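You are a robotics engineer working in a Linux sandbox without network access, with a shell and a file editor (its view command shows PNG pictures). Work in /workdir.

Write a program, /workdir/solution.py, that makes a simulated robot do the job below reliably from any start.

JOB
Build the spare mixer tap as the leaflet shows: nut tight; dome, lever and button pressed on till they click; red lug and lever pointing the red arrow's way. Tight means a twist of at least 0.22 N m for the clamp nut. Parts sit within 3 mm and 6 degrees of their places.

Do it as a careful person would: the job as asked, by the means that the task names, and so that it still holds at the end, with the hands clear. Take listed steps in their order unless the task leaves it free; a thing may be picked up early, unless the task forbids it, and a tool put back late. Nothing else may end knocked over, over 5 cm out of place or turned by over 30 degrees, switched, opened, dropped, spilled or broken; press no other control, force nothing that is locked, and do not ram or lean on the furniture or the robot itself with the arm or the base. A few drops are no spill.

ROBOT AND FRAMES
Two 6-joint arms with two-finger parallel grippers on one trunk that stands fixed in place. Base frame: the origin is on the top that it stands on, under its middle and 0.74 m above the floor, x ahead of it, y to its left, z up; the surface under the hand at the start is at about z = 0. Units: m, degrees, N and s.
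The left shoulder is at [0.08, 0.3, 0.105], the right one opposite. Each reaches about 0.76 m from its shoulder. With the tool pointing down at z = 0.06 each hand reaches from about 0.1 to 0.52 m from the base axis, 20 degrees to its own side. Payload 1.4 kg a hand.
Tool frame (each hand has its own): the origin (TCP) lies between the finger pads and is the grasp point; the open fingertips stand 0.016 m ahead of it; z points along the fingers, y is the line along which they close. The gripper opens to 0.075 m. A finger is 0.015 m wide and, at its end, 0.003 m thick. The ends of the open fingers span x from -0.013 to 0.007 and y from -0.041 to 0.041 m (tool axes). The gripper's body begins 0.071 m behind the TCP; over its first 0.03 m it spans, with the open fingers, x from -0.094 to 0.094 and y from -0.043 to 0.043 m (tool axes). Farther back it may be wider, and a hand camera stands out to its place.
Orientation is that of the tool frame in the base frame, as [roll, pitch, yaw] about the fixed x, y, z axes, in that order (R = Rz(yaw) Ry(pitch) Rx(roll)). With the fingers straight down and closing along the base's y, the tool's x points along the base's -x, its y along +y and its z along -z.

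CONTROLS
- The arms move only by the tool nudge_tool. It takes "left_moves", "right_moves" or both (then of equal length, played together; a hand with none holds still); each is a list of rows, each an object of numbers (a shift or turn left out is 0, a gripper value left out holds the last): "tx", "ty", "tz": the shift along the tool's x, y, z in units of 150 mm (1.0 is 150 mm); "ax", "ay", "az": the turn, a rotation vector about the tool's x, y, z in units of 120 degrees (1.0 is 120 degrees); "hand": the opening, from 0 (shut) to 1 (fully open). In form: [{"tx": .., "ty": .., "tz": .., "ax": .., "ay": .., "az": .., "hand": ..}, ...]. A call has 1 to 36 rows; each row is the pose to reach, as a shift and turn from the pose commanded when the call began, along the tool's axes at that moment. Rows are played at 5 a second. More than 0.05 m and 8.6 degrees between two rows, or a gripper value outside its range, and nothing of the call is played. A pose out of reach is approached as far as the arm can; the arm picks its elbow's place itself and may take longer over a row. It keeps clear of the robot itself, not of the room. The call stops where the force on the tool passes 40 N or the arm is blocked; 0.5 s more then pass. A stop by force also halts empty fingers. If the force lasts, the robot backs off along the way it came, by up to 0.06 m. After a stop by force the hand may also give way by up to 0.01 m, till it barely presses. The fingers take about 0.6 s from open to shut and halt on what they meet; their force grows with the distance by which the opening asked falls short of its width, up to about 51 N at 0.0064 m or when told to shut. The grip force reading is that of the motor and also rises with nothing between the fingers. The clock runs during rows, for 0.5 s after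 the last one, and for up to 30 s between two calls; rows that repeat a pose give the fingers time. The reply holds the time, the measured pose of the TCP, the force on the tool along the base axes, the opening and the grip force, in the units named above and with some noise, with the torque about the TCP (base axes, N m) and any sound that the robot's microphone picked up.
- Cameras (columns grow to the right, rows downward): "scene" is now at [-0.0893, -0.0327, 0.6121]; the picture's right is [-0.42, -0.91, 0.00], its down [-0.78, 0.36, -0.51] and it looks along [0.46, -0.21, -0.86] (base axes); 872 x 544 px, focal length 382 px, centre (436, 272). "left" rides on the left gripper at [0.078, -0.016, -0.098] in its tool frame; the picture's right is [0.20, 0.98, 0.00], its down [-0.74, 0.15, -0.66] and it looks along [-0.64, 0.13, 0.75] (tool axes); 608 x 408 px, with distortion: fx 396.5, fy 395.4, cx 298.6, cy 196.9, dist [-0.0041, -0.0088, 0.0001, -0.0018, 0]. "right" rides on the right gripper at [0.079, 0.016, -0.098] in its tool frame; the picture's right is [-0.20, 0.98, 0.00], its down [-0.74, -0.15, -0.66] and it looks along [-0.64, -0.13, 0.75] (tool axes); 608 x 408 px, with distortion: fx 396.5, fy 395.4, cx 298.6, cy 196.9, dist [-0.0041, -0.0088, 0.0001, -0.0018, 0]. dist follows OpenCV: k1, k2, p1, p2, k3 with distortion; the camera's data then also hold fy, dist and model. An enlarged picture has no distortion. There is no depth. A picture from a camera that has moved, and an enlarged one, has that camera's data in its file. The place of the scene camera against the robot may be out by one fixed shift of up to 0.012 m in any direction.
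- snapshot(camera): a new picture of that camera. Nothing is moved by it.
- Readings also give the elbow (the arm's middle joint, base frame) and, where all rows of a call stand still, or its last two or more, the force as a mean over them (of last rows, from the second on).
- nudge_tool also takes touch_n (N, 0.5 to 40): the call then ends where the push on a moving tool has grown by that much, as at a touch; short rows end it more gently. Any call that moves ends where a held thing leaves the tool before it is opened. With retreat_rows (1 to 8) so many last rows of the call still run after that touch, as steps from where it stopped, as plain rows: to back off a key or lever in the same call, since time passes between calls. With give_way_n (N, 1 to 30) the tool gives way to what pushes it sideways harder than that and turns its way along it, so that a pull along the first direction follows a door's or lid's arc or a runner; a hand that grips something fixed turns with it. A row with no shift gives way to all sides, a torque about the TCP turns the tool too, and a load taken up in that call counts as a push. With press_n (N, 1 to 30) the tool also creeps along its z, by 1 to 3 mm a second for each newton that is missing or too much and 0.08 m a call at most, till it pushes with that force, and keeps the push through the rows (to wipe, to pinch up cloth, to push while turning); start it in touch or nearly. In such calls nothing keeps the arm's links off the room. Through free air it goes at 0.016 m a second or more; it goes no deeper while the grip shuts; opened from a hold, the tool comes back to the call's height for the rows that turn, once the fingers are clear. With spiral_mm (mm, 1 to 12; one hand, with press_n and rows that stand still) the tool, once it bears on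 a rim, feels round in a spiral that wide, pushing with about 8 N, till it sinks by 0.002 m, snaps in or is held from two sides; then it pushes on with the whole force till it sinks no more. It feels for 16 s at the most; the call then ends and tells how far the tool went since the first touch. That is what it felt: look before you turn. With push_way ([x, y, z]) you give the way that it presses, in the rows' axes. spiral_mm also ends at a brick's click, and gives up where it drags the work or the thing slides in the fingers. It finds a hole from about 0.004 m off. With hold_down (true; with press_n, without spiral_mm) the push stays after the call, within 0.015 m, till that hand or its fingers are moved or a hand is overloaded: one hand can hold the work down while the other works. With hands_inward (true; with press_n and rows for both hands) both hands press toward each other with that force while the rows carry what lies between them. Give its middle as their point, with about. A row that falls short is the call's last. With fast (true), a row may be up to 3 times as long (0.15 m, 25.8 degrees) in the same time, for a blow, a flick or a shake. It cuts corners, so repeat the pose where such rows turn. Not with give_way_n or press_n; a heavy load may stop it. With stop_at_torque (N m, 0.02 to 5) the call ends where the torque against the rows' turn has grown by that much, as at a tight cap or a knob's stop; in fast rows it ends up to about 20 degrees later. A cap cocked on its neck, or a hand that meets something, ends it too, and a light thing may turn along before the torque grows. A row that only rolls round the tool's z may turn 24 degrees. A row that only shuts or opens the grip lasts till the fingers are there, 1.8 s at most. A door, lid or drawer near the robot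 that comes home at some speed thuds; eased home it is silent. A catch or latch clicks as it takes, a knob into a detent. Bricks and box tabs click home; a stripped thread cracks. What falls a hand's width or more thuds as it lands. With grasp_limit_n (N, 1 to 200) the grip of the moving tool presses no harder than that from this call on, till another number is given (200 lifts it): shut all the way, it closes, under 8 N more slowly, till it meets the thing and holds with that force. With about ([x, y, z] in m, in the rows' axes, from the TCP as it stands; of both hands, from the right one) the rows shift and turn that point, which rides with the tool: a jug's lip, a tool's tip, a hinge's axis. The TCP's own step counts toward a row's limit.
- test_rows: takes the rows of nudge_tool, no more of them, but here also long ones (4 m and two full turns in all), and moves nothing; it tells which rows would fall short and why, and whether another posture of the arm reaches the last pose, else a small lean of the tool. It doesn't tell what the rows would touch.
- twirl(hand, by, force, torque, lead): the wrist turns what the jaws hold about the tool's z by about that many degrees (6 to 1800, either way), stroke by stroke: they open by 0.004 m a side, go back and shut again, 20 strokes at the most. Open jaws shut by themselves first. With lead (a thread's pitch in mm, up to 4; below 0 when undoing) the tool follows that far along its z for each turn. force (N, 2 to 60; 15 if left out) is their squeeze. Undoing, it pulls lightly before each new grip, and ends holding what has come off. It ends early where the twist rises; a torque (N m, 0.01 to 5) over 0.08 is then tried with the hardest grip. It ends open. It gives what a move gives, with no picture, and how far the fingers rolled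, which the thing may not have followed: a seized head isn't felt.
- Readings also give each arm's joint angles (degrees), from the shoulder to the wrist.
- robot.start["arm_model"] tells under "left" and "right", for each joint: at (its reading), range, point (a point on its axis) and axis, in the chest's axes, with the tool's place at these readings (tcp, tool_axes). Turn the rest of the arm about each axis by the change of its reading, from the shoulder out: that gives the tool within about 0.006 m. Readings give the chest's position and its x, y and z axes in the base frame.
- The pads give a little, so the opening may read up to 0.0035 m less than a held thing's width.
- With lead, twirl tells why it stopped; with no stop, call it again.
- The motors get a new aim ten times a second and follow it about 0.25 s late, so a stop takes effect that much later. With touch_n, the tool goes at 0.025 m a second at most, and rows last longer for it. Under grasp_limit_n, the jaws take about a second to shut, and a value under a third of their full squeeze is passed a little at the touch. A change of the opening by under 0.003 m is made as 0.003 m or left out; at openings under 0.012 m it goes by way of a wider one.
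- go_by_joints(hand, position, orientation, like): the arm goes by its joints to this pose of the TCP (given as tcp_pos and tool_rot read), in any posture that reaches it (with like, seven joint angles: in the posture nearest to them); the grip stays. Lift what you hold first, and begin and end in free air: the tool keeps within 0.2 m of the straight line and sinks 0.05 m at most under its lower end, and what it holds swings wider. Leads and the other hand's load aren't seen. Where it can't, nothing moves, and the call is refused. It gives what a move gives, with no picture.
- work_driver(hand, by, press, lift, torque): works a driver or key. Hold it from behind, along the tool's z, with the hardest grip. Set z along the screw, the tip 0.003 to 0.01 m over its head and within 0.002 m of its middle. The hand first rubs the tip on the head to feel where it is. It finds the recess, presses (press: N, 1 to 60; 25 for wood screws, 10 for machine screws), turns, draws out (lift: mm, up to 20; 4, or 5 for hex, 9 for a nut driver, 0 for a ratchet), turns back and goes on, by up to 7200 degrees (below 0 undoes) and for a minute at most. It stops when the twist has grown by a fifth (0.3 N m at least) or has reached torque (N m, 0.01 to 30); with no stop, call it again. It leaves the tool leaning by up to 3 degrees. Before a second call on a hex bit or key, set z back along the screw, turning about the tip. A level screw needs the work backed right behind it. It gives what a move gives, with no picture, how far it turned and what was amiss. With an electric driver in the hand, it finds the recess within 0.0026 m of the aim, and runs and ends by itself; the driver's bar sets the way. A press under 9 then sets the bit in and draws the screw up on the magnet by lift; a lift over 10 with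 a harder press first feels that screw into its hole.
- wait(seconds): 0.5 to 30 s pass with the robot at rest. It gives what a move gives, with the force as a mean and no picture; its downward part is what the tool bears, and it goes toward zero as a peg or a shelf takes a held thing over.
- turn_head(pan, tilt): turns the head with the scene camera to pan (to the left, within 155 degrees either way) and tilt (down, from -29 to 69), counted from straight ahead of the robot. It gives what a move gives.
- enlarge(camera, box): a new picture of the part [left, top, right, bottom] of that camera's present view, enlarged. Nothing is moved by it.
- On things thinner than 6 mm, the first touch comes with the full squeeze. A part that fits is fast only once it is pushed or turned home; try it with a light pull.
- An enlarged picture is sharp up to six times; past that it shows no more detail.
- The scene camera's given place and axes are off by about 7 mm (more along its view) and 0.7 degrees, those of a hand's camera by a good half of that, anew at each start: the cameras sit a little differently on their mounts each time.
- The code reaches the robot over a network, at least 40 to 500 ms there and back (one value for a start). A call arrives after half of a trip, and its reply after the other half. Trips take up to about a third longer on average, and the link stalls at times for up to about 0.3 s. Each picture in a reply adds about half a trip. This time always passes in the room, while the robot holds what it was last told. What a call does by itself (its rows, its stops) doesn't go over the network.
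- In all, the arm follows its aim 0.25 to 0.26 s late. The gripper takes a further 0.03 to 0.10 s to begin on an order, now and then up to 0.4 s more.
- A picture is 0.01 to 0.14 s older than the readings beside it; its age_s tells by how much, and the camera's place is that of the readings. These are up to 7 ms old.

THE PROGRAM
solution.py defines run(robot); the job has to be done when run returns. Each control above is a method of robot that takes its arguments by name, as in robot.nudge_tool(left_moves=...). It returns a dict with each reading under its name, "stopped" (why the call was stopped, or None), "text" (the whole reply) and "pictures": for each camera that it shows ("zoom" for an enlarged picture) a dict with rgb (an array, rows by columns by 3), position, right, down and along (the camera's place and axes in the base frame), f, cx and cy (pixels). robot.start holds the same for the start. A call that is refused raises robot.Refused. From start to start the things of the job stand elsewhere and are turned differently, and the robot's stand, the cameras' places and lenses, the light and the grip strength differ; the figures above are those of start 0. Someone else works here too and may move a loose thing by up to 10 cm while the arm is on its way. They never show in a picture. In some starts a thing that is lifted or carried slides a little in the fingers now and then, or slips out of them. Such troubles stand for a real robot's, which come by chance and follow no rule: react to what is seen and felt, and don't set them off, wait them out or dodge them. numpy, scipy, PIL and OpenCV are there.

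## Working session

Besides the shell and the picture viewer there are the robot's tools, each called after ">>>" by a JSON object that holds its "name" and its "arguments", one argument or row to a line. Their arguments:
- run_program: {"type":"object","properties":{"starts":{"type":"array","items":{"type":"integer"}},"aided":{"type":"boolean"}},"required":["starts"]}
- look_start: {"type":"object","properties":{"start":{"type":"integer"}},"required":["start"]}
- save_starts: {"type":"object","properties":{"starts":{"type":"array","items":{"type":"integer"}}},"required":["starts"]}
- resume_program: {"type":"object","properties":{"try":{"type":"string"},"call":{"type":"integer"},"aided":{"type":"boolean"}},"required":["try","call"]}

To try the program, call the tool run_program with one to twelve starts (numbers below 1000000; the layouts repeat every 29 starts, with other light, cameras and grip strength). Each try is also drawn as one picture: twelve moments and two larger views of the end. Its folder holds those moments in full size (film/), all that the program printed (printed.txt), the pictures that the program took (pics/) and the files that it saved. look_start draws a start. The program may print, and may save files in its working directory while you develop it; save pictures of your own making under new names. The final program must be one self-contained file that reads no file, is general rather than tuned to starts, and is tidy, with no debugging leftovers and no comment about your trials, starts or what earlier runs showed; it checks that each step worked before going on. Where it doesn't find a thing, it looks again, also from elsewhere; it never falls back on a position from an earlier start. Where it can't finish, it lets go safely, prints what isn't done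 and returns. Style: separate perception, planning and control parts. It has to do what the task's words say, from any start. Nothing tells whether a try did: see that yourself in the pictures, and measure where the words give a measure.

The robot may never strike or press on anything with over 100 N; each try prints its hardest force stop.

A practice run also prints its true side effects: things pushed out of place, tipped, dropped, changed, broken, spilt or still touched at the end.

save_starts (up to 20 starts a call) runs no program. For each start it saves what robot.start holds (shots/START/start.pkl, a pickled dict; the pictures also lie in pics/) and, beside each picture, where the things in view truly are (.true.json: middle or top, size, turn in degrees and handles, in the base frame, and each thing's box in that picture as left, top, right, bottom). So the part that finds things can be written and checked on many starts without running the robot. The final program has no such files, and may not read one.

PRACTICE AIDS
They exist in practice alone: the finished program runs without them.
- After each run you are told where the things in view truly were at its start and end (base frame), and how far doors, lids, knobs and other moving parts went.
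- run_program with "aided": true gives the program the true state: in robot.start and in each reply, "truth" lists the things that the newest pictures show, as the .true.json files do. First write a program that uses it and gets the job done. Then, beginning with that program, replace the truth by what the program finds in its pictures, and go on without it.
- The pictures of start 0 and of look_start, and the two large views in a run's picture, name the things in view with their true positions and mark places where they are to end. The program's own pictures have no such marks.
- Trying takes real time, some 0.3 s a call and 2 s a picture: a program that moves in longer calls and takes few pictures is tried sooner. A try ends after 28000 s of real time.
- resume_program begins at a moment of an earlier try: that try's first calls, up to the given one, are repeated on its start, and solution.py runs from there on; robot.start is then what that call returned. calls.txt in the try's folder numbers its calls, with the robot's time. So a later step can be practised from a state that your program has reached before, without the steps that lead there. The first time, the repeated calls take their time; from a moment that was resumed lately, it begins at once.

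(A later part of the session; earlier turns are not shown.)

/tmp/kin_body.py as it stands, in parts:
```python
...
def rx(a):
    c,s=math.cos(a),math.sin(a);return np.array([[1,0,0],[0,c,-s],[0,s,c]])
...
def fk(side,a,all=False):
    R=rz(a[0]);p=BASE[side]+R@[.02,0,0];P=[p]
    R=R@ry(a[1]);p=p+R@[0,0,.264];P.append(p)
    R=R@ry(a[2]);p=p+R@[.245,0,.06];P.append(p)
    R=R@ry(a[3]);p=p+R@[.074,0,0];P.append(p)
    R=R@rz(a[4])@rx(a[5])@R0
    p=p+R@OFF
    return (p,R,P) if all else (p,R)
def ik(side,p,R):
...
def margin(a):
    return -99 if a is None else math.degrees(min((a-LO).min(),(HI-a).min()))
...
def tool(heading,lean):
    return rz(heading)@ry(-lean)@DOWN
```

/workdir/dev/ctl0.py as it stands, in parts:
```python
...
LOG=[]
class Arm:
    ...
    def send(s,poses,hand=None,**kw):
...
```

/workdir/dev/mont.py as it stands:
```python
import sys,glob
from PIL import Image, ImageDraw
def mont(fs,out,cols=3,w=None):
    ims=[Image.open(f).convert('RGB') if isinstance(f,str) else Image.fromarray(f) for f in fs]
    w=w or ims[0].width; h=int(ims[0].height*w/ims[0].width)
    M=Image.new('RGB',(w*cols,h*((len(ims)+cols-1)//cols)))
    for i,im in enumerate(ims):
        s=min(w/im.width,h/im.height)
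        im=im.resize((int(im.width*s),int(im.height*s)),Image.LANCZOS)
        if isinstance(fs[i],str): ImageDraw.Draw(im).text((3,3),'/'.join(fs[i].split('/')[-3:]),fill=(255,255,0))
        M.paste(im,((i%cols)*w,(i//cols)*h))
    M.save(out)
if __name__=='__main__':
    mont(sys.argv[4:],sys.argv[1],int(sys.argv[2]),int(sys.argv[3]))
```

View /tmp/a.png

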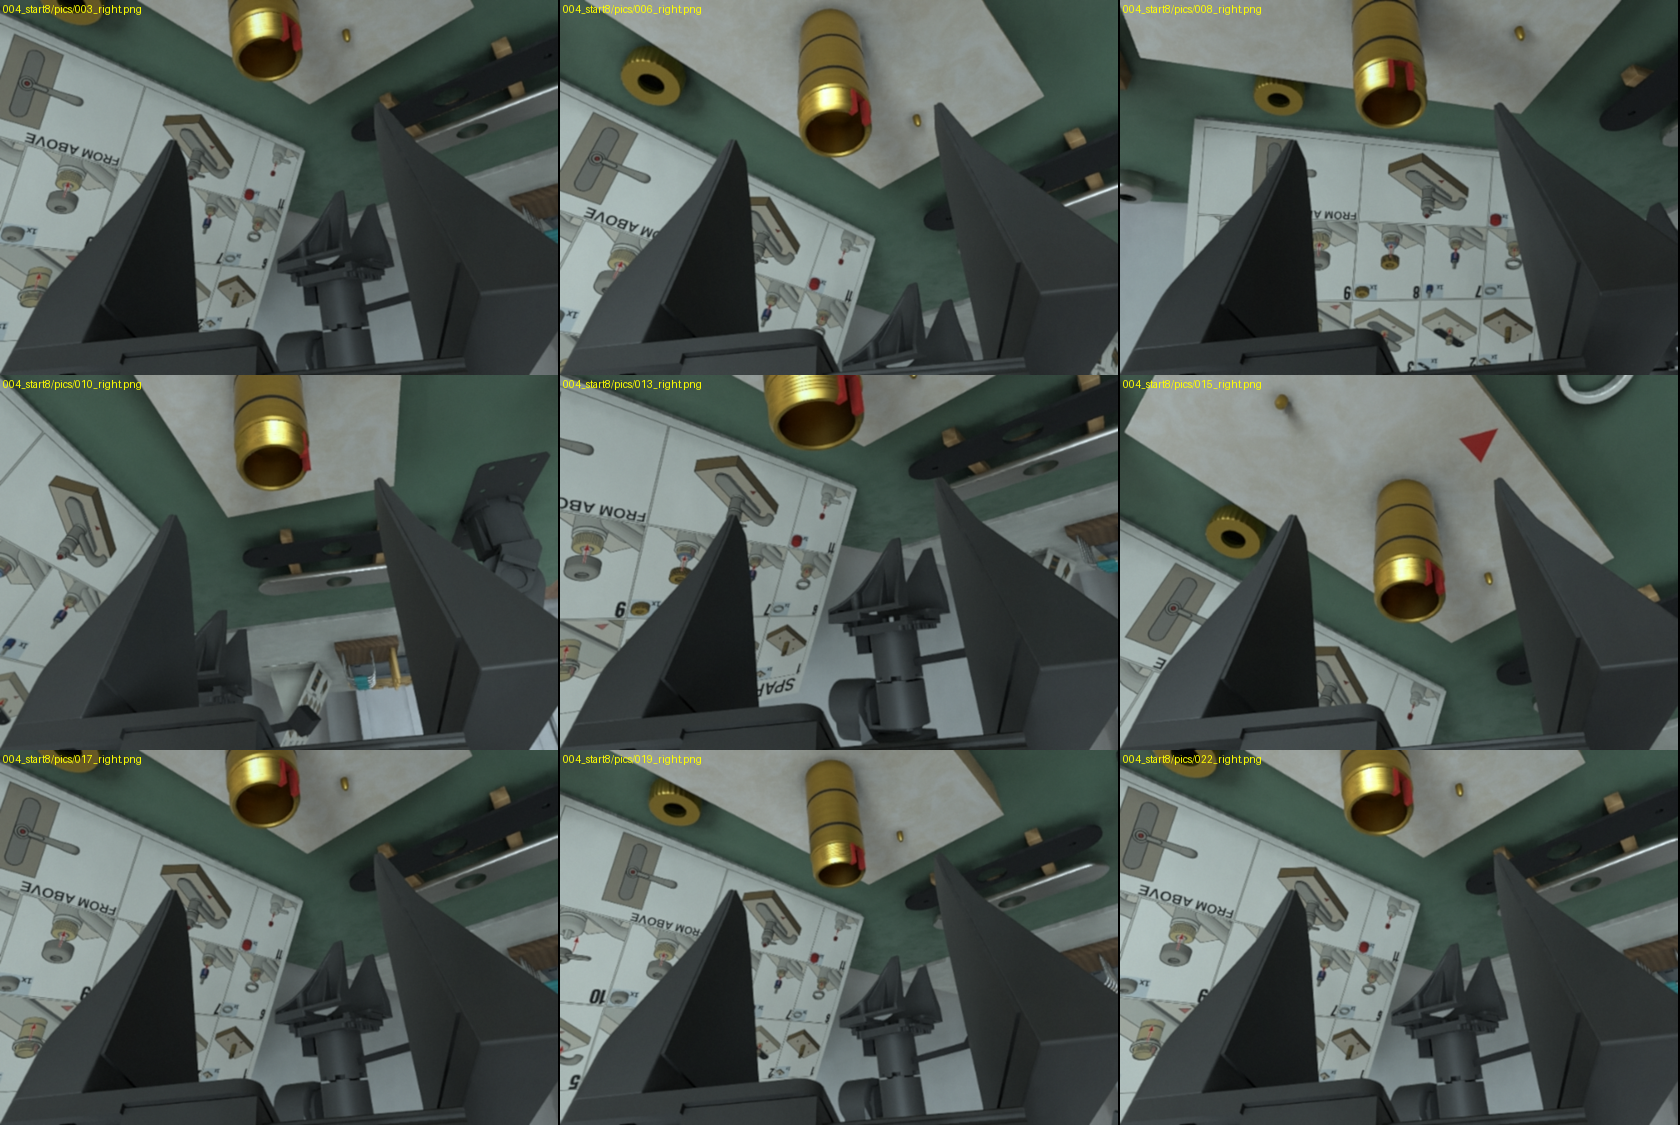

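View /workdir/runs/004_start8/film.png

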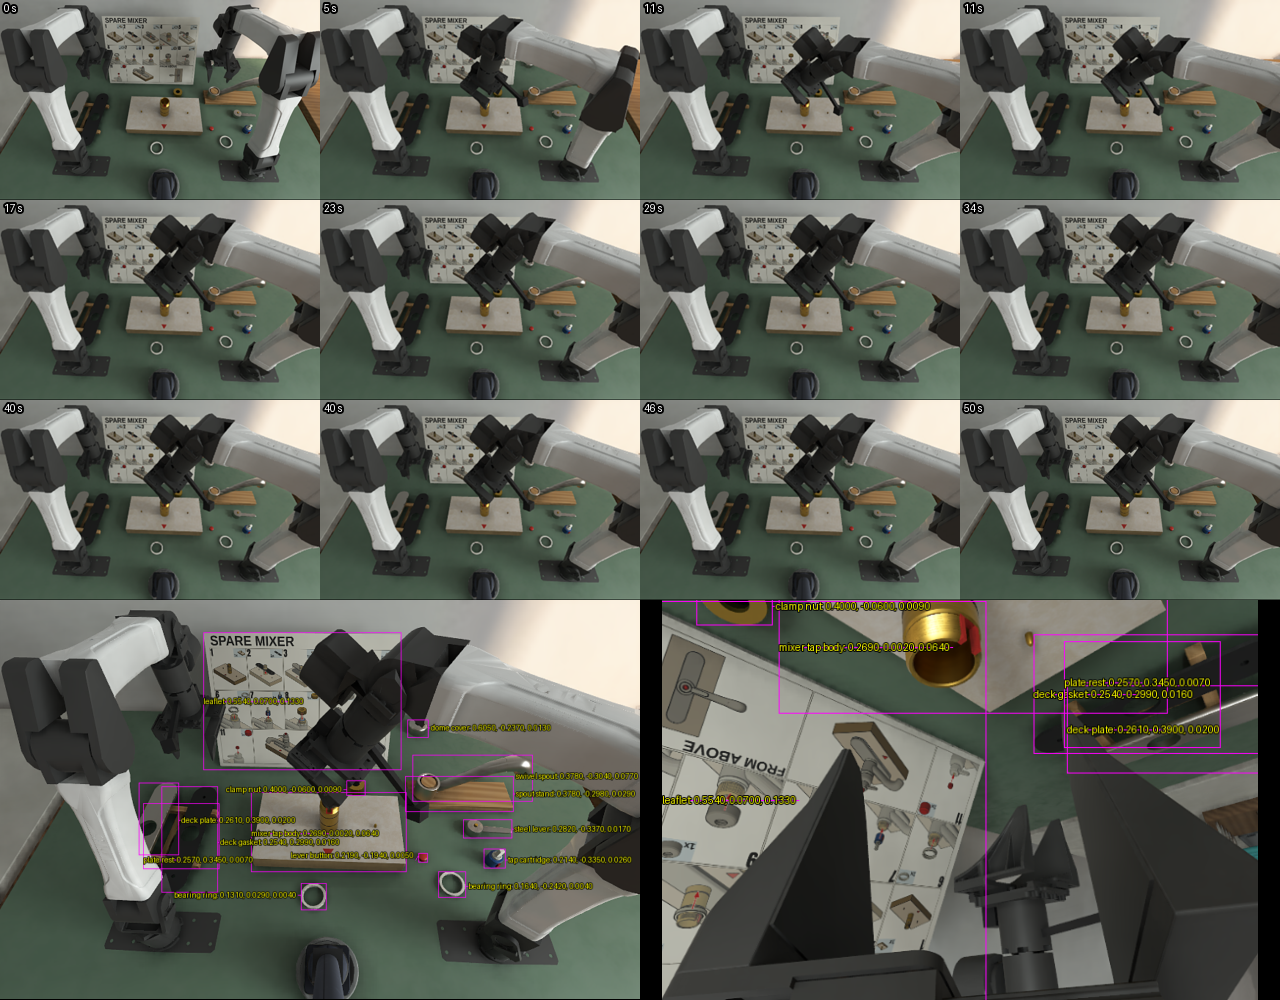

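```bash
cd /workdir/dev && cat >> ctl0.py <<'EOF'
def joints_to(A,p,R,hand=None):
    a0=ik(A.side,A.cp,A.cR);a1=ik(A.side,np.array(p,float),R)
    n=2
    while True:
        P=[fk(A.side,a0+(a1-a0)*k/n) for k in range(n+1)]
        if all(np.linalg.norm(P[k][0]-P[k+1][0])<.035 and Rot.from_matrix(P[k][1].T@P[k+1][1]).magnitude()<.13 for k in range(n)):break
        n+=1
    P=P[1:]
    while P:
        A.send(P[:20],hand);P=P[20:]
CAMP={'left':np.array([.078,-.016,-.098]),'right':np.array([.079,.016,-.098])}
CAMR={'left':np.array([[.2,.98,0],[-.74,.15,-.66],[-.64,.13,.75]]),'right':np.array([[-.2,.98,0],[-.74,-.15,-.66],[-.64,-.13,.75]])}
def truth(r,name): return [t for t in r['truth'] if t['name']==name]
EOF
cat /tmp/kin_body.py ctl0.py > ../solution.py; cat >> ../solution.py <<'EOF'
def run(robot):
    np.set_printoptions(suppress=True,linewidth=200)
    rad=math.radians
    tr=robot.start['truth']
    if isinstance(tr,dict): robot.start['truth']=tr=tr['things']
    b=truth(robot.start,'mixer tap body')[0]
    post=np.array(b['centre']);post[2]=.03
    rng=np.random.default_rng(0)
    LOG.append(dict(r=robot.start,side=None))
    for side in ('right','left'):
        A=Arm(robot,side);home=(A.cp-[.1,0,-.06],tool(0,rad(15)))
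        joints_to(A,*home)
        poses=[]
        while len(poses)<18:
            p=np.array([rng.uniform(.12,.36),rng.uniform(-.3,.3),rng.uniform(.17,.22)])
            if (p[1]>.12 and side=='right') or (p[1]<-.12 and side=='left'):continue
            R=tool(rng.uniform(-2,2),rad(rng.uniform(-5,25)))@rx(rad(rng.uniform(-20,20)))
            if margin(ik(side,p,R))<4:continue
            c=CAMR[side]@(R.T@(post-p)-CAMP[side])
            if c[2]<.15 or abs(c[0]/c[2])>.25 or not -.33<c[1]/c[2]<-.15:continue
            poses.append((p,R))
        for p,R in poses:
            joints_to(A,p,R)
            s=robot.snapshot(camera=side)
            LOG.append(dict(cp=A.cp,cR=A.cR,r=A.r,pic=s['pictures'][side],side=side))
        joints_to(A,*home)
    pickle.dump(LOG,open('log.pkl','wb'))
EOF
```

```text
(no output)
```

>>> {"name": "run_program", "arguments": {
  "starts": [8,11,19],
  "aided": true
}}

```text
start 8: the program ran to its end; ended at 85 s after 76 calls; force stops 0; side effects: none; picture: runs/005_start8/film.png
truly, at the start (base frame, m): mixer tap body middle [0.269, 0.002, 0.064], turned -90.0 degrees; deck gasket middle [0.254, 0.299, 0.016], turned -4.0 degrees; deck plate middle [0.261, 0.39, 0.02], turned -4.0 degrees; bearing ring middle [0.164, -0.242, 0.004], turned -78.0 degrees; swivel spout middle [0.378, -0.304, 0.077], turned 0.0 degrees; bearing ring middle [0.131, 0.029, 0.004], turned 117.0 degrees; tap cartridge middle [0.214, -0.335, 0.026], turned -75.0 degrees; clamp nut middle [0.4, -0.06, 0.009], turned 10.0 degrees; dome cover middle [0.605, -0.237, 0.013], turned -48.0 degrees; steel lever middle [0.282, -0.337, 0.017], turned -15.0 degrees; lever button middle [0.219, -0.194, 0.005], turned -28.0 degrees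; spout stand middle [0.378, -0.298, 0.029], turned -90.0 degrees; plate rest middle [0.257, 0.345, 0.007], turned -94.0 degrees; leaflet middle [0.554, 0.07, 0.133], turned -90.0 degrees
truly, at the end (base frame, m): mixer tap body middle [0.269, 0.002, 0.064], turned -90.0 degrees; deck gasket middle [0.254, 0.299, 0.016], turned -4.0 degrees; deck plate middle [0.261, 0.39, 0.02], turned -4.0 degrees; bearing ring middle [0.164, -0.242, 0.004], turned -78.0 degrees; swivel spout middle [0.378, -0.304, 0.077], turned 0.0 degrees; bearing ring middle [0.131, 0.029, 0.004], turned 117.0 degrees; tap cartridge middle [0.214, -0.335, 0.026], turned -75.0 degrees; clamp nut middle [0.4, -0.06, 0.009], turned 10.0 degrees; dome cover middle [0.605, -0.237, 0.013], turned -48.0 degrees; steel lever middle [0.282, -0.337, 0.017], turned -15.0 degrees; lever button middle [0.219, -0.194, 0.005], turned -28.0 degrees; plate rest middle [0.257, 0.345, 0.007], turned -94.0 degrees; spout stand middle [0.378, -0.298, 0.029], turned -90.0 degrees; leaflet middle [0.554, 0.07, 0.133], turned -90.0 degrees

start 11: the program ran to its end; ended at 99 s after 76 calls; force stops 0; side effects: none; picture: runs/005_start11/film.png
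truly, at the start (base frame, m): mixer tap body middle [0.186, 0.009, 0.064], turned 87.0 degrees; deck gasket middle [0.314, 0.301, 0.016], turned 27.0 degrees; deck plate middle [0.272, 0.383, 0.02], turned 27.0 degrees; bearing ring middle [0.409, -0.116, 0.004], turned 86.0 degrees; swivel spout middle [0.437, -0.305, 0.077], turned -2.0 degrees; bearing ring middle [0.331, -0.422, 0.004], turned -54.0 degrees; tap cartridge middle [0.643, -0.175, 0.026], turned -142.0 degrees; clamp nut middle [0.393, -0.013, 0.009], turned -4.0 degrees; dome cover middle [0.327, -0.326, 0.013], turned -78.0 degrees; steel lever middle [0.219, -0.345, 0.017], turned -59.0 degrees; lever button middle [0.246, -0.233, 0.005], turned -20.0 degrees; spout stand middle [0.437, -0.298, 0.029], turned -92.0 degrees; plate rest middle [0.293, 0.342, 0.007], turned -63.0 degrees; leaflet middle [0.605, 0.083, 0.133], turned -91.0 degrees
truly, at the end (base frame, m): mixer tap body middle [0.186, 0.009, 0.064], turned 87.0 degrees; deck gasket middle [0.314, 0.301, 0.016], turned 27.0 degrees; deck plate middle [0.272, 0.383, 0.02], turned 27.0 degrees; bearing ring middle [0.409, -0.116, 0.004], turned 86.0 degrees; swivel spout middle [0.437, -0.305, 0.077], turned -2.0 degrees; bearing ring middle [0.331, -0.422, 0.004], turned -54.0 degrees; tap cartridge middle [0.643, -0.175, 0.026], turned -142.0 degrees; clamp nut middle [0.393, -0.013, 0.009], turned -4.0 degrees; dome cover middle [0.327, -0.326, 0.013], turned -78.0 degrees; steel lever middle [0.219, -0.345, 0.017], turned -59.0 degrees; lever button middle [0.246, -0.233, 0.005], turned -20.0 degrees; plate rest middle [0.293, 0.342, 0.007], turned -63.0 degrees; spout stand middle [0.437, -0.298, 0.029], turned -92.0 degrees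; leaflet middle [0.605, 0.083, 0.133], turned -91.0 degrees

start 19: the program ran to its end; ended at 131 s after 77 calls; force stops 0; side effects: none; picture: runs/005_start19/film.png
truly, at the start (base frame, m): mixer tap body middle [0.344, 0.004, 0.064], turned -72.0 degrees; deck gasket middle [0.269, 0.254, 0.016], turned -5.0 degrees; deck plate middle [0.277, 0.345, 0.02], turned -5.0 degrees; bearing ring middle [0.322, -0.233, 0.004], turned -137.0 degrees; swivel spout middle [0.318, -0.455, 0.023], turned -8.0 degrees; bearing ring middle [0.289, -0.325, 0.004], turned 9.0 degrees; tap cartridge middle [0.235, -0.253, 0.026], turned 125.0 degrees; clamp nut middle [0.17, -0.334, 0.009], turned 145.0 degrees; dome cover middle [0.145, -0.202, 0.013], turned 124.0 degrees; steel lever middle [0.144, -0.042, 0.017], turned 177.0 degrees; lever button middle [0.175, -0.404, 0.005], turned 65.0 degrees; plate rest middle [0.273, 0.299, 0.007], turned -95.0 degrees; leaflet middle [0.594, 0.059, 0.133], turned -89.0 degrees; flat screen middle [0.305, -0.975, 0.011], turned -90.0 degrees; spout stand middle [0.453, -0.295, 0.029], turned -90.0 degrees
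truly, at the end (base frame, m): mixer tap body middle [0.344, 0.004, 0.064], turned -72.0 degrees; deck gasket middle [0.269, 0.254, 0.016], turned -5.0 degrees; deck plate middle [0.277, 0.345, 0.02], turned -5.0 degrees; bearing ring middle [0.322, -0.233, 0.004], turned -137.0 degrees; swivel spout middle [0.318, -0.455, 0.023], turned -8.0 degrees; bearing ring middle [0.289, -0.325, 0.004], turned 9.0 degrees; tap cartridge middle [0.235, -0.253, 0.026], turned 125.0 degrees; clamp nut middle [0.17, -0.334, 0.009], turned 145.0 degrees; dome cover middle [0.145, -0.202, 0.013], turned 124.0 degrees; steel lever middle [0.144, -0.042, 0.017], turned 177.0 degrees; lever button middle [0.175, -0.404, 0.005], turned 65.0 degrees; plate rest middle [0.273, 0.299, 0.007], turned -95.0 degrees; leaflet middle [0.594, 0.059, 0.133], turned -89.0 degrees; flat screen middle [0.305, -0.975, 0.011], turned -90.0 degrees
```

```bash
cd /workdir; ls -lt --time-style=full-iso runs/*/film.png | head -4; cd dev;  python3 mont.py /tmp/a.png 4 420 $(ls ../runs/005_start8/pics/*right.png | sed -n 2,13p)
```

```text
-rw-r--r-- 1 agent agent  812919 1970-01-01 00:00:00.000000000 +0000 runs/003_start8/film.png
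-rw-r--r-- 1 agent agent 1262526 1970-01-01 00:00:00.000000000 +0000 runs/004_start8/film.png
-rw-r--r-- 1 agent agent 1449005 1970-01-01 00:00:00.000000000 +0000 runs/005_start11/film.png
-rw-r--r-- 1 agent agent 1477203 1970-01-01 00:00:00.000000000 +0000 runs/005_start19/film.png
```

View /tmp/a.png

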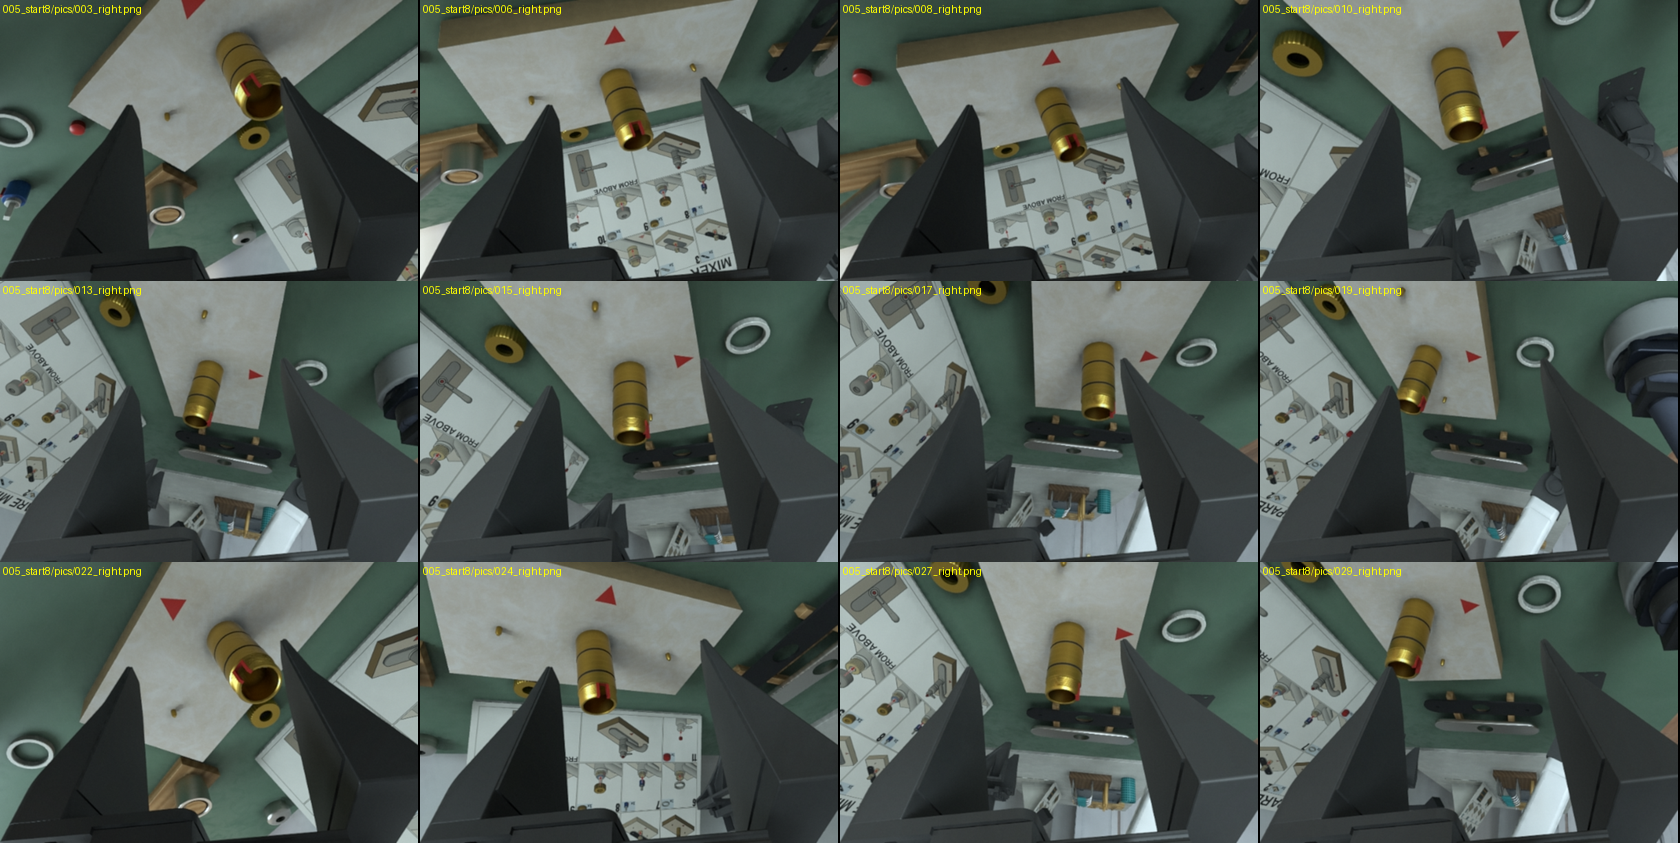

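```bash
cd /workdir/dev && cat > q.py <<'EOF'
import json,numpy as np
np.set_printoptions(precision=4,suppress=True)
def cam(f):
    j=json.load(open(f));return j
def bp(j,u,v,z):
    d=np.array(j['right'])*(u-j['cx'])/j['f']+np.array(j['down'])*(v-j['cy'])/j.get('fy',j['f'])+j['along']
    p=np.array(j['position']);return p+d*(z-p[2])/d[2]
if __name__=='__main__':
  j=cam('../runs/003_start8/pics/007_zoom.json')
  for z in (.025,.03,.035):
    print(z,[bp(j,*uv,z) for uv in [(806,80),(856,496),(0,57),(0,466),(98,256),(668,274),(344,403),(412,406),(377,461),(383,305)]])
  print(bp(j,832,541,0))
  print([bp(j,*uv,.127) for uv in [(328,114),(445,114),(386,71),(338,114),(435,114)]])
EOF
python3 q.py; python3 -c "
from PIL import Image
im=Image.open('/workdir/runs/003_start8/pics/007_zoom.png').crop((300,50,480,320)).resize((720,1080),Image.LANCZOS);im.save('/tmp/a.png')"
```

```text
0.025 [array([ 0.3672, -0.1628,  0.025 ]), array([ 0.1992, -0.1605,  0.025 ]), array([0.3684, 0.1406, 0.025 ]), array([0.2009, 0.1189, 0.025 ]), array([0.2821, 0.0948, 0.025 ]), array([ 0.2811, -0.1052,  0.025 ]), array([0.2275, 0.0067, 0.025 ]), array([ 0.2271, -0.0161,  0.025 ]), array([ 0.2067, -0.0047,  0.025 ]), array([ 0.2655, -0.0058,  0.025 ])]
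0.03 [array([ 0.3635, -0.1614,  0.03  ]), array([ 0.1969, -0.1591,  0.03  ]), array([0.3646, 0.1394, 0.03  ]), array([0.1986, 0.1179, 0.03  ]), array([0.2791, 0.094 , 0.03  ]), array([ 0.2781, -0.1043,  0.03  ]), array([0.2249, 0.0067, 0.03  ]), array([ 0.2245, -0.0159,  0.03  ]), array([ 0.2043, -0.0046,  0.03  ]), array([ 0.2626, -0.0057,  0.03  ])]
0.035 [array([ 0.3598, -0.16  ,  0.035 ]), array([ 0.1946, -0.1578,  0.035 ]), array([0.3609, 0.1383, 0.035 ]), array([0.1963, 0.117 , 0.035 ]), array([0.2761, 0.0932, 0.035 ]), array([ 0.2751, -0.1034,  0.035 ]), array([0.2224, 0.0066, 0.035 ]), array([ 0.222 , -0.0158,  0.035 ]), array([ 0.2019, -0.0046,  0.035 ]), array([ 0.2598, -0.0056,  0.035 ])]
[ 0.1943 -0.1573  0.    ]
[array([0.2736, 0.0136, 0.127 ]), array([ 0.2747, -0.0223,  0.127 ]), array([ 0.2906, -0.004 ,  0.127 ]), array([0.2737, 0.0105, 0.127 ]), array([ 0.2746, -0.0192,  0.127 ])]
```

View /tmp/a.png

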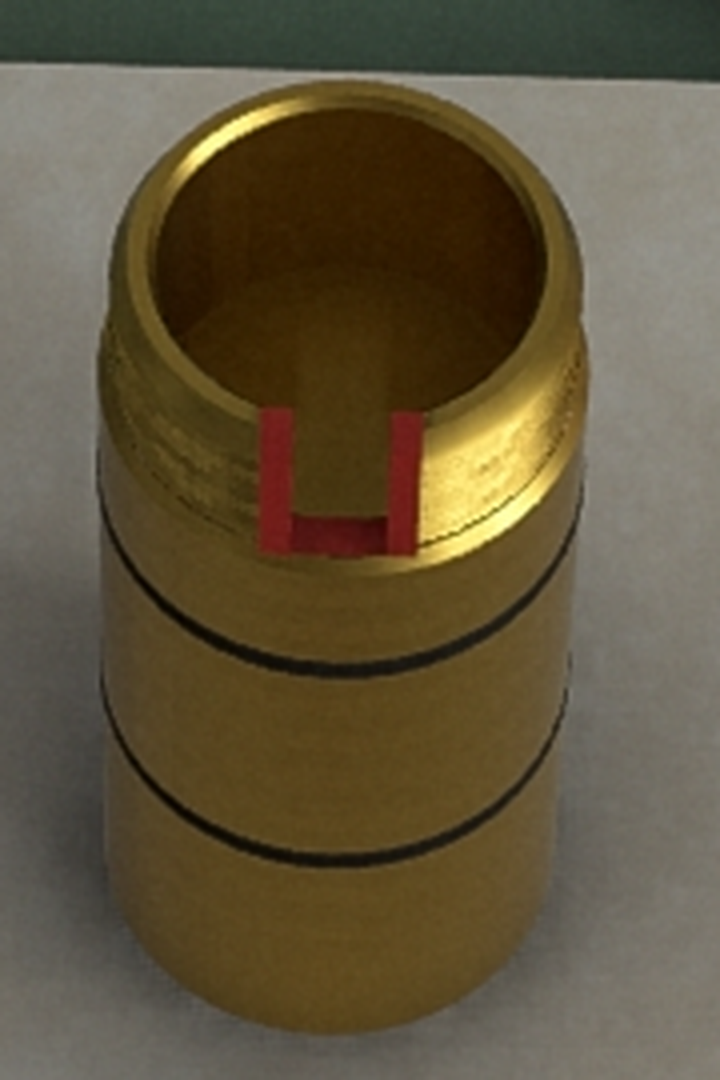

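```bash
mkdir -p /workdir/src && cd /workdir/src && cat > a_geometry.py <<'EOF'
import math

import cv2
import numpy as np
from scipy.spatial import ConvexHull, cKDTree
from scipy.spatial.transform import Rotation

# ======================================================================================
# GEOMETRY: poses are 4x4 matrices, lengths are metres, angles are radians
# ======================================================================================

MM = 0.001
DEG = math.pi / 180
UP = np.array([0.0, 0.0, 1.0])


def pose(position=(0, 0, 0), rotation=None):
    T = np.eye(4)
    T[:3, 3] = position
    if rotation is not None:
        T[:3, :3] = rotation
    return T


def shift(x=0.0, y=0.0, z=0.0):
    return pose((x, y, z))


def turn_x(a):
    c, s = math.cos(a), math.sin(a)
    return np.array([[1, 0, 0, 0], [0, c, -s, 0], [0, s, c, 0], [0, 0, 0, 1.0]])


def turn_y(a):
    c, s = math.cos(a), math.sin(a)
    return np.array([[c, 0, s, 0], [0, 1, 0, 0], [-s, 0, c, 0], [0, 0, 0, 1.0]])


def turn_z(a):
    c, s = math.cos(a), math.sin(a)
    return np.array([[c, -s, 0, 0], [s, c, 0, 0], [0, 0, 1, 0], [0, 0, 0, 1.0]])


def twist(x):
    """Pose from six numbers: a shift and a rotation vector."""
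    return pose(x[:3], cv2.Rodrigues(np.array(x[3:6], float))[0])


def untwist(T):
    return np.r_[T[:3, 3], Rotation.from_matrix(T[:3, :3]).as_rotvec()]


def inv(T):
    return pose(-T[:3, :3].T @ T[:3, 3], T[:3, :3].T)


def apply(T, points):
    return np.asarray(points) @ T[:3, :3].T + T[:3, 3]


def moved(T, x):
    """T shifted and turned about its own origin, along the axes of its parent frame."""
    D = twist(x)
    return pose(T[:3, 3] + D[:3, 3], D[:3, :3] @ T[:3, :3])


def offset(A, B):
    """The six numbers with which moved() takes A to B."""
    return np.r_[B[:3, 3] - A[:3, 3], Rotation.from_matrix(B[:3, :3] @ A[:3, :3].T).as_rotvec()]


def raised(T, height):
    return shift(z=height) @ T


def unit(v):
    return v / (np.linalg.norm(v, axis=-1, keepdims=True) + 1e-12)


def norm(v):
    return float(np.linalg.norm(v))


def wrap(a):
    return (a + math.pi) % (2 * math.pi) - math.pi


def yaw_of(T):
    return math.atan2(T[1, 0] - T[0, 1], T[0, 0] + T[1, 1])


def tilt_of(T):
    return math.acos(min(1.0, max(-1.0, T[2, 2])))


class Mesh:
    """Closed or open triangle surface that knows which of its edges show in a picture."""

    def __init__(self, vertices, faces, lines=(), crease=50 * DEG):
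        self.vertices, self.faces = np.array(vertices, float), np.array(faces, int).reshape(-1, 3)
        a, b, c = self.vertices[self.faces].transpose(1, 0, 2)
        self.normals = unit(np.cross(b - a, c - a))
        owners = {}
        for k, face in enumerate(self.faces.tolist()):
            for i in range(3):
                owners.setdefault(tuple(sorted((face[i], face[i - 1]))), []).append(k)
        self.edges = np.array(list(owners), int).reshape(-1, 2)
        self.sides = np.array([(o[0], o[-1]) for o in owners.values()], int).reshape(-1, 2)
        bend = (self.normals[self.sides[:, 0]] * self.normals[self.sides[:, 1]]).sum(1)
        drawn = {tuple(sorted(line)) for line in lines}
        self.sharp = (bend < math.cos(crease)) | np.array([e in drawn for e in owners])

    def __add__(self, other):
        both = object.__new__(Mesh)
        count = len(self.vertices)
        both.vertices = np.vstack([self.vertices, other.vertices])
        both.faces = np.vstack([self.faces, other.faces + count])
        both.normals = np.vstack([self.normals, other.normals])
        both.edges = np.vstack([self.edges, other.edges + count])
        both.sides = np.vstack([self.sides, other.sides + len(self.faces)])
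        both.sharp = np.r_[self.sharp, other.sharp]
        return both

    def at(self, T):
        placed = object.__new__(Mesh)
        placed.__dict__.update(self.__dict__, vertices=apply(T, self.vertices), normals=self.normals @ T[:3, :3].T)
        return placed

    def facing(self, eye):
        return ((eye - self.vertices[self.faces[:, 0]]) * self.normals).sum(1) > 0

    def outline(self, eye):
        """Vertex pairs of the creases and contours that face the eye."""
        front = self.facing(eye)[self.sides]
        return self.edges[(front[:, 0] != front[:, 1]) | (self.sharp & front.any(1))]

    def hides(self, eye, points, gap=0.8 * MM):
        """Which of the points lie behind this surface, seen from the eye."""
        a, b, c = (self.vertices[self.faces[self.facing(eye)]] - eye).transpose(1, 0, 2)
        rays = points - eye
        volume = (a * np.cross(b, c)).sum(1)
        u, v, w = (rays.astype(np.float32) @ (np.cross(p, q) / volume[:, None]).T.astype(np.float32)
                   for p, q in ((b, c), (c, a), (a, b)))
        beyond = 1 + gap / np.linalg.norm(rays, axis=1, keepdims=True)
        return ((u > 1e-5) & (v > 1e-5) & (w > 1e-5) & (u + v + w > beyond)).any(1)


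def loft(loops, drawn=(), caps=True, crease=50 * DEG):
    """Skin over loops of equal length, each anticlockwise seen from the next; drawn loops always show."""
    count = len(loops[0])
    faces = []
    for base in range(0, count * (len(loops) - 1), count):
        for i in range(count):
            j = (i + 1) % count
            faces += [(base + i, base + j, base + count + j), (base + i, base + count + j, base + count + i)]
    if caps:
        last = count * (len(loops) - 1)
        for i in range(1, count - 1):
            faces += [(0, i + 1, i), (last, last + i, last + i + 1)]
    lines = [(k * count + i, k * count + (i + 1) % count) for k in drawn for i in range(count)]
    return Mesh(np.vstack(loops), faces, lines, crease)


def lathe(profile, drawn=(), caps=True, sides=40, crease=50 * DEG):
    """Turned body from (radius, height) pairs in millimetres, outside upward and inside downward."""
    a = np.arange(sides) * 2 * math.pi / sides
    grow = MM * (1 + (math.pi / sides) ** 2 / 3)
    return loft([np.c_[r * grow * np.cos(a), r * grow * np.sin(a), np.full(sides, z * MM)] for r, z in profile],
                drawn, caps, crease)


def prism(outline, low, high):
    """Upright prism over a convex anticlockwise outline, in millimetres."""
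    return loft([np.c_[outline, np.full(len(outline), z)] * MM for z in (low, high)])


def box(x0, x1, y0, y1, z0, z1):
    return prism([(x0, y0), (x1, y0), (x1, y1), (x0, y1)], z0, z1)


def hull(points, crease=25 * DEG):
    """Convex body round points in millimetres."""
    points = np.array(points, float) * MM
    body = ConvexHull(points)
    faces = body.simplices.copy()
    a, b, c = points[faces].transpose(1, 0, 2)
    flipped = (np.cross(b - a, c - a) * body.equations[:, :3]).sum(1) < 0
    faces[flipped] = faces[flipped, ::-1]
    return Mesh(points, faces, crease=crease)
EOF
cat > c_vision.py <<'EOF'


# ======================================================================================
# PERCEPTION: pictures, and fitting the outline of a known shape to their edges
# ======================================================================================

class View:
    """A picture with its lens; T is the camera's pose in the base frame as far as it is known."""

    def __init__(self, picture):
        self.rgb = np.ascontiguousarray(picture["rgb"][:, :, :3]).astype(np.uint8)
        self.height, self.width = self.rgb.shape[:2]
        self.focal = np.array([picture["f"], picture.get("fy", picture["f"])], float)
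        self.centre = np.array([picture["cx"], picture["cy"]], float) - 0.5
        self.dist = np.array(picture.get("dist", np.zeros(5)), float)
        u, _, vt = np.linalg.svd(np.array([picture["right"], picture["down"], picture["along"]], float).T)
        self.T = self.told = pose(picture["position"], u @ vt)
        self._slopes = None

    def pixels(self, points):
        """Pixels of points given in the camera's frame."""
        xy = points[..., :2] / np.maximum(points[..., 2:], 1e-3)
        if self.dist.any():
            k1, k2, p1, p2, k3 = self.dist
            x, y = xy[..., 0], xy[..., 1]
            r2 = np.minimum(x * x + y * y, 1.5)
            gain = 1 + r2 * (k1 + r2 * (k2 + r2 * k3))
            xy = np.stack([x * gain + 2 * p1 * x * y + p2 * (r2 + 2 * x * x),
                           y * gain + 2 * p2 * x * y + p1 * (r2 + 2 * y * y)], -1)
        return xy * self.focal + self.centre

    def project(self, points):
        return self.pixels(apply(inv(self.T), points))

    def inside(self, uv, border=3):
        return ((uv >= border) & (uv <= (self.width - 1 - border, self.height - 1 - border))).all(-1)

    def on_plane(self, uv, height):
        """Base-frame points at that height which show at these pixels."""
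        xy = (np.asarray(uv, float) - self.centre) / self.focal
        rays = np.concatenate([xy, np.ones_like(xy[..., :1])], -1) @ self.T[:3, :3].T
        return self.T[:3, 3] + rays * (height - self.T[2, 3]) / np.minimum(rays[..., 2:], -1e-3)

    def slopes(self):
        """Colour gradients along x and y, and the size of the grain in them."""
        if self._slopes is None:
            smooth = cv2.GaussianBlur(np.sqrt(self.rgb.astype(np.float32) + 12) * 20, (0, 0), 0.9)
            gx, gy = (cv2.Scharr(smooth, -1, dx, 1 - dx, scale=1 / 32) for dx in (1, 0))
            grain = max(0.25, float(np.median(np.linalg.norm(gx[::5, ::5], axis=2))))
            self._slopes = gx, gy, grain
        return self._slopes

    def edges_across(self, uv, normals, reach):
        """For each point the offsets and strengths (0 to 1) of the edges along its normal."""
        gx, gy, grain = self.slopes()
        steps = np.arange(-reach - 1, reach + 2, dtype=np.float32)
        where = (uv[:, None] + normals[:, None] * steps[:, None]).astype(np.float32)
        sx, sy = (cv2.remap(g, where, None, cv2.INTER_LINEAR) for g in (gx, gy))
        nx, ny = normals[:, 0, None, None], normals[:, 1, None, None]
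        across = np.linalg.norm(sx * nx + sy * ny, axis=2)
        along = np.linalg.norm(sx * ny - sy * nx, axis=2)[:, 1:-1]
        before, here, after = across[:, :-2], across[:, 1:-1], across[:, 2:]
        peak = (here >= before) & (here > after)
        offsets = steps[1:-1] + np.where(peak, 0.5 * (before - after) / np.minimum(before - 2 * here + after, -1e-6), 0)
        clear = np.maximum(here - 1.5 * along - grain, 0)
        return offsets, peak * clear / (clear + 4 * grain)


class Trace:
    """Points on the visible outline of a mesh at pose T (camera frame), evenly spaced in the picture."""

    def __init__(self, view, mesh, T, blockers=(), count=260):
        eye = inv(T)[:3, 3]
        pairs = mesh.outline(eye)
        ends = apply(T, mesh.vertices[pairs])
        ahead = (ends[:, :, 2] > 0.02).any(1)
        pairs, ends = pairs[ahead], ends[ahead]
        depth = np.maximum(ends[:, :, 2].mean(1), 0.05)
        span = np.linalg.norm(np.cross(ends[:, 1] - ends[:, 0], unit(ends.mean(1))), axis=1) / depth * view.focal[0]
        total = np.r_[0, np.cumsum(span)]
        spacing = min(max(total[-1] / (1.6 * count), 1.5), 9.0)
        marks = np.arange(spacing / 2, total[-1], spacing)
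        k = np.searchsorted(total, marks) - 1
        self.pairs, self.share = pairs[k], ((marks - total[k]) / span[k])[:, None]
        points = apply(T, self.points(mesh))
        keep = view.inside(view.pixels(points)) & (points[:, 2] > 0.02)
        for other, where in ((mesh, T), *blockers):
            back = inv(where)
            if keep.any():
                keep[keep] = ~other.hides(back[:3, 3], apply(back, points[keep]))
        self.pairs, self.share, points = self.pairs[keep], self.share[keep], points[keep]
        self.uv = view.pixels(points)
        run = unit(mesh.vertices[self.pairs[:, 1]] - mesh.vertices[self.pairs[:, 0]]) @ T[:3, :3].T
        tangents = unit(view.pixels(points + 1e-4 * run) - self.uv)
        self.normals = np.c_[-tangents[:, 1], tangents[:, 0]]
        self.spacing = spacing

    def points(self, mesh):
        return mesh.vertices[self.pairs[:, 0]] * (1 - self.share) + mesh.vertices[self.pairs[:, 1]] * self.share


class Fit:
    """Adjusts parameters until the outlines of meshes lie on the edges in pictures.

    scene(x) gives (view, mesh, pose in the camera's frame) for each thing to be matched; spread is how far
    each parameter is expected to lie from zero; blockers are (mesh, pose) that only hide things.
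    """

    def __init__(self, scene, spread, blockers=(), start=None):
        self.scene, self.spread, self.blockers = scene, np.array(spread, float), list(blockers)
        self.x = np.zeros(len(spread)) if start is None else np.array(start, float)
        self.information = np.diag(self.spread ** -2)
        self.support, self.supports, self.count = 0.0, [], 0

    def _linearise(self):
        things = self.scene(self.x)
        traces = [Trace(view, mesh, T, [(m, W) for v, m, W in things if v is view and m is not mesh] + self.blockers)
                  for view, mesh, T in things]
        columns = []
        for step in np.eye(len(self.x)) * 1e-5:
            columns.append(np.vstack([view.pixels(apply(T, trace.points(mesh))) - trace.uv
                                      for (view, mesh, T), trace in zip(self.scene(self.x + step), traces)]) / 1e-5)
        return things, traces, np.stack(columns, -1)

    def slide(self, reach):
        """Finds the shift in the (one) picture that best lays the outlines on its edges, and takes it up."""
        things, traces, motion = self._linearise()
        if len(motion) < 12:
            return self
        gx, gy, grain = things[0][0].slopes()
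        scale = max(1, int(reach / 22))
        size = np.sqrt((gx ** 2 + gy ** 2).sum(2))
        weight = 1 / (size + 5 * grain) ** 2
        field = np.dstack([((gx ** 2 - gy ** 2).sum(2)) * weight, 2 * (gx * gy).sum(2) * weight])
        field = cv2.GaussianBlur(field, (0, 0), 0.8 + 0.7 * scale)[::scale, ::scale]
        r = int(reach / scale) + 1
        field = np.pad(field, ((r, r + 1), (r, r + 1), (0, 0)))
        uv = np.round(np.vstack([t.uv for t in traces]) / scale).astype(int)
        nx, ny = np.vstack([t.normals for t in traces]).T
        score = np.zeros((2 * r + 1, 2 * r + 1), np.float32)
        for (u, v), way in zip(uv, np.c_[nx * nx - ny * ny, 2 * nx * ny].astype(np.float32)):
            score += field[v:v + 2 * r + 1, u:u + 2 * r + 1] @ way
        rows, cols = np.mgrid[-r:r + 1, -r:r + 1]
        best = np.unravel_index(np.argmax(score * (1 - 0.15 * (rows ** 2 + cols ** 2) / r ** 2)), score.shape)
        J = motion.reshape(-1, len(self.x))
        wanted = np.tile([cols[best] * scale, rows[best] * scale], len(uv))
        self.x += np.linalg.solve(J.T @ J / len(J) + np.diag(self.spread ** -2), J.T @ wanted / len(J))
        return self

    def settle(self, reach=6.0, finest=0.7):
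        """Draws the outlines onto the nearest edges, first loosely and then tightly."""
        prior = np.diag(self.spread ** -2)
        width = reach / 2
        while True:
            things, traces, motion = self._linearise()
            if len(motion) < 12:
                self.support, self.supports, self.count = 0.0, [0.0] * len(things), 0
                return self
            J = np.einsum("nk,nkp->np", np.vstack([t.normals for t in traces]), motion)
            found = [view.edges_across(t.uv, t.normals, int(3 * width + 2)) for (view, _, _), t in zip(things, traces)
                     if len(t.uv)]
            offsets, strength = (np.vstack(f) for f in zip(*found))
            step = np.zeros(len(self.x))
            for sigma in np.maximum(width * np.array([1, 1, 0.85, 0.7, 0.6, 0.5]), finest):
                miss = offsets - (J @ step)[:, None]
                odds = strength * np.exp(-0.5 * (miss / sigma) ** 2)
                trust = odds / (odds.sum(1, keepdims=True) + 0.12)
                weight = trust.sum(1) / (sigma ** 2 * 12)
                self.information = J.T @ (J * weight[:, None]) + prior
                pull = J.T @ ((trust * miss).sum(1) / (sigma ** 2 * 12)) - prior @ (self.x + step)
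                step += np.linalg.solve(self.information, pull)
            self.x += step
            if width <= 1.5 * finest:
                break
            width *= 0.55
        miss = np.abs(offsets - (J @ step)[:, None])
        hit = ((miss < 1.8 * finest) & (strength > 0.2)).any(1)
        parts = np.split(hit, np.cumsum([len(t.uv) for t in traces])[:-1])
        self.support, self.count = float(hit.mean()), int(hit.sum())
        self.supports = [float(p.mean()) if len(p) else 0.0 for p in parts]
        self.traces, self.hits = traces, parts
        return self

    def doubt(self):
        return np.sqrt(np.diag(np.linalg.inv(self.information)))
EOF
cd ../dev; cat > lib.py <<'EOF'
import glob,json,pickle,sys,time,os
for _f in sorted(glob.glob('/workdir/src/[a-y]_*.py')):
    exec(compile(open(_f).read(),_f,'exec'))
from PIL import Image
from mont import mont
np.set_printoptions(precision=4,suppress=True,linewidth=170)
def load(png):
    j=json.load(open(png[:-4]+'.json'));j['rgb']=np.array(Image.open(png).convert('RGB'));return View(j)
def draw(view,things,scale=1,blockers=(),crop=False,img=None):
    im=cv2.resize(view.rgb,None,fx=scale,fy=scale,interpolation=cv2.INTER_CUBIC) if img is None else img
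    allp=[]
    for m,T in things:
        t=Trace(view,m,T,[(a,b) for a,b in things if a is not m]+list(blockers))
        if not len(t.uv):continue
        o,s=view.edges_across(t.uv,t.normals,2);hit=((abs(o)<1.2)&(s>.2)).any(1)
        for p,h in zip(t.uv,hit):
            q=(p+.5)*scale-.5;allp.append(q)
            cv2.circle(im,(int(round(q[0]*8)),int(round(q[1]*8))),8,(0,255,255) if h else (255,0,255),-1,cv2.LINE_AA,3)
    if crop and allp:
        a=np.maximum(np.min(allp,0)-25,0).astype(int);b=(np.max(allp,0)+25).astype(int);im=im[a[1]:b[1],a[0]:b[0]]
    return np.ascontiguousarray(im)
EOF
cat > board1.py <<'EOF'
from lib import *
def body(p):
    h,ro,rt,ri,z1,z2,zs,pin,ax0,ax1,aw=p
    m=box(-80,80,-150,150,0,h)
    m=m+lathe([(ro,h),(ro,z1-1),(ro,z1+1),(ro,z2-1),(ro,z2+1),(ro,zs),(rt,zs+2),(rt,125),(rt-1.5,127),(ri+.7,127),(ri,126),(ri,104)],drawn=(1,2,3,4,10))
    for s in(-1,1): m=m+lathe([(2.6,h),(2.6,h+6),(1,h+9)],sides=12).at(shift(0,s*pin*MM,0))
    m=m+Mesh(np.array([(ax0,-aw,h+.1),(ax1,0,h+.1),(ax0,aw,h+.1)])*MM,[(0,1,2)],[(0,1),(1,2),(0,2)])
    return m
p0=np.array([30,19,17.5,14.5,63,91,107,100,52,73,11.4])
v=load('../runs/003_start8/pics/007_zoom.png')
B=pose((.269,.002,0))@turn_z(math.pi)
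m=body(p0)
f=Fit(lambda x:[(v,m,moved(inv(v.T)@B,x))],[.01]*3+[.02]*3).slide(60).settle(10)
print(f.x,f.support)
Image.fromarray(draw(v,[(m,moved(inv(v.T)@B,f.x))],2)).save('/tmp/a.png')
EOF
time python3 board1.py
```

```text
[ 0.0086 -0.0109 -0.0046  0.041   0.0255  0.0001] 0.4959349593495935
real	0m1.799s
user	0m1.924s
sys	0m0.146s
```

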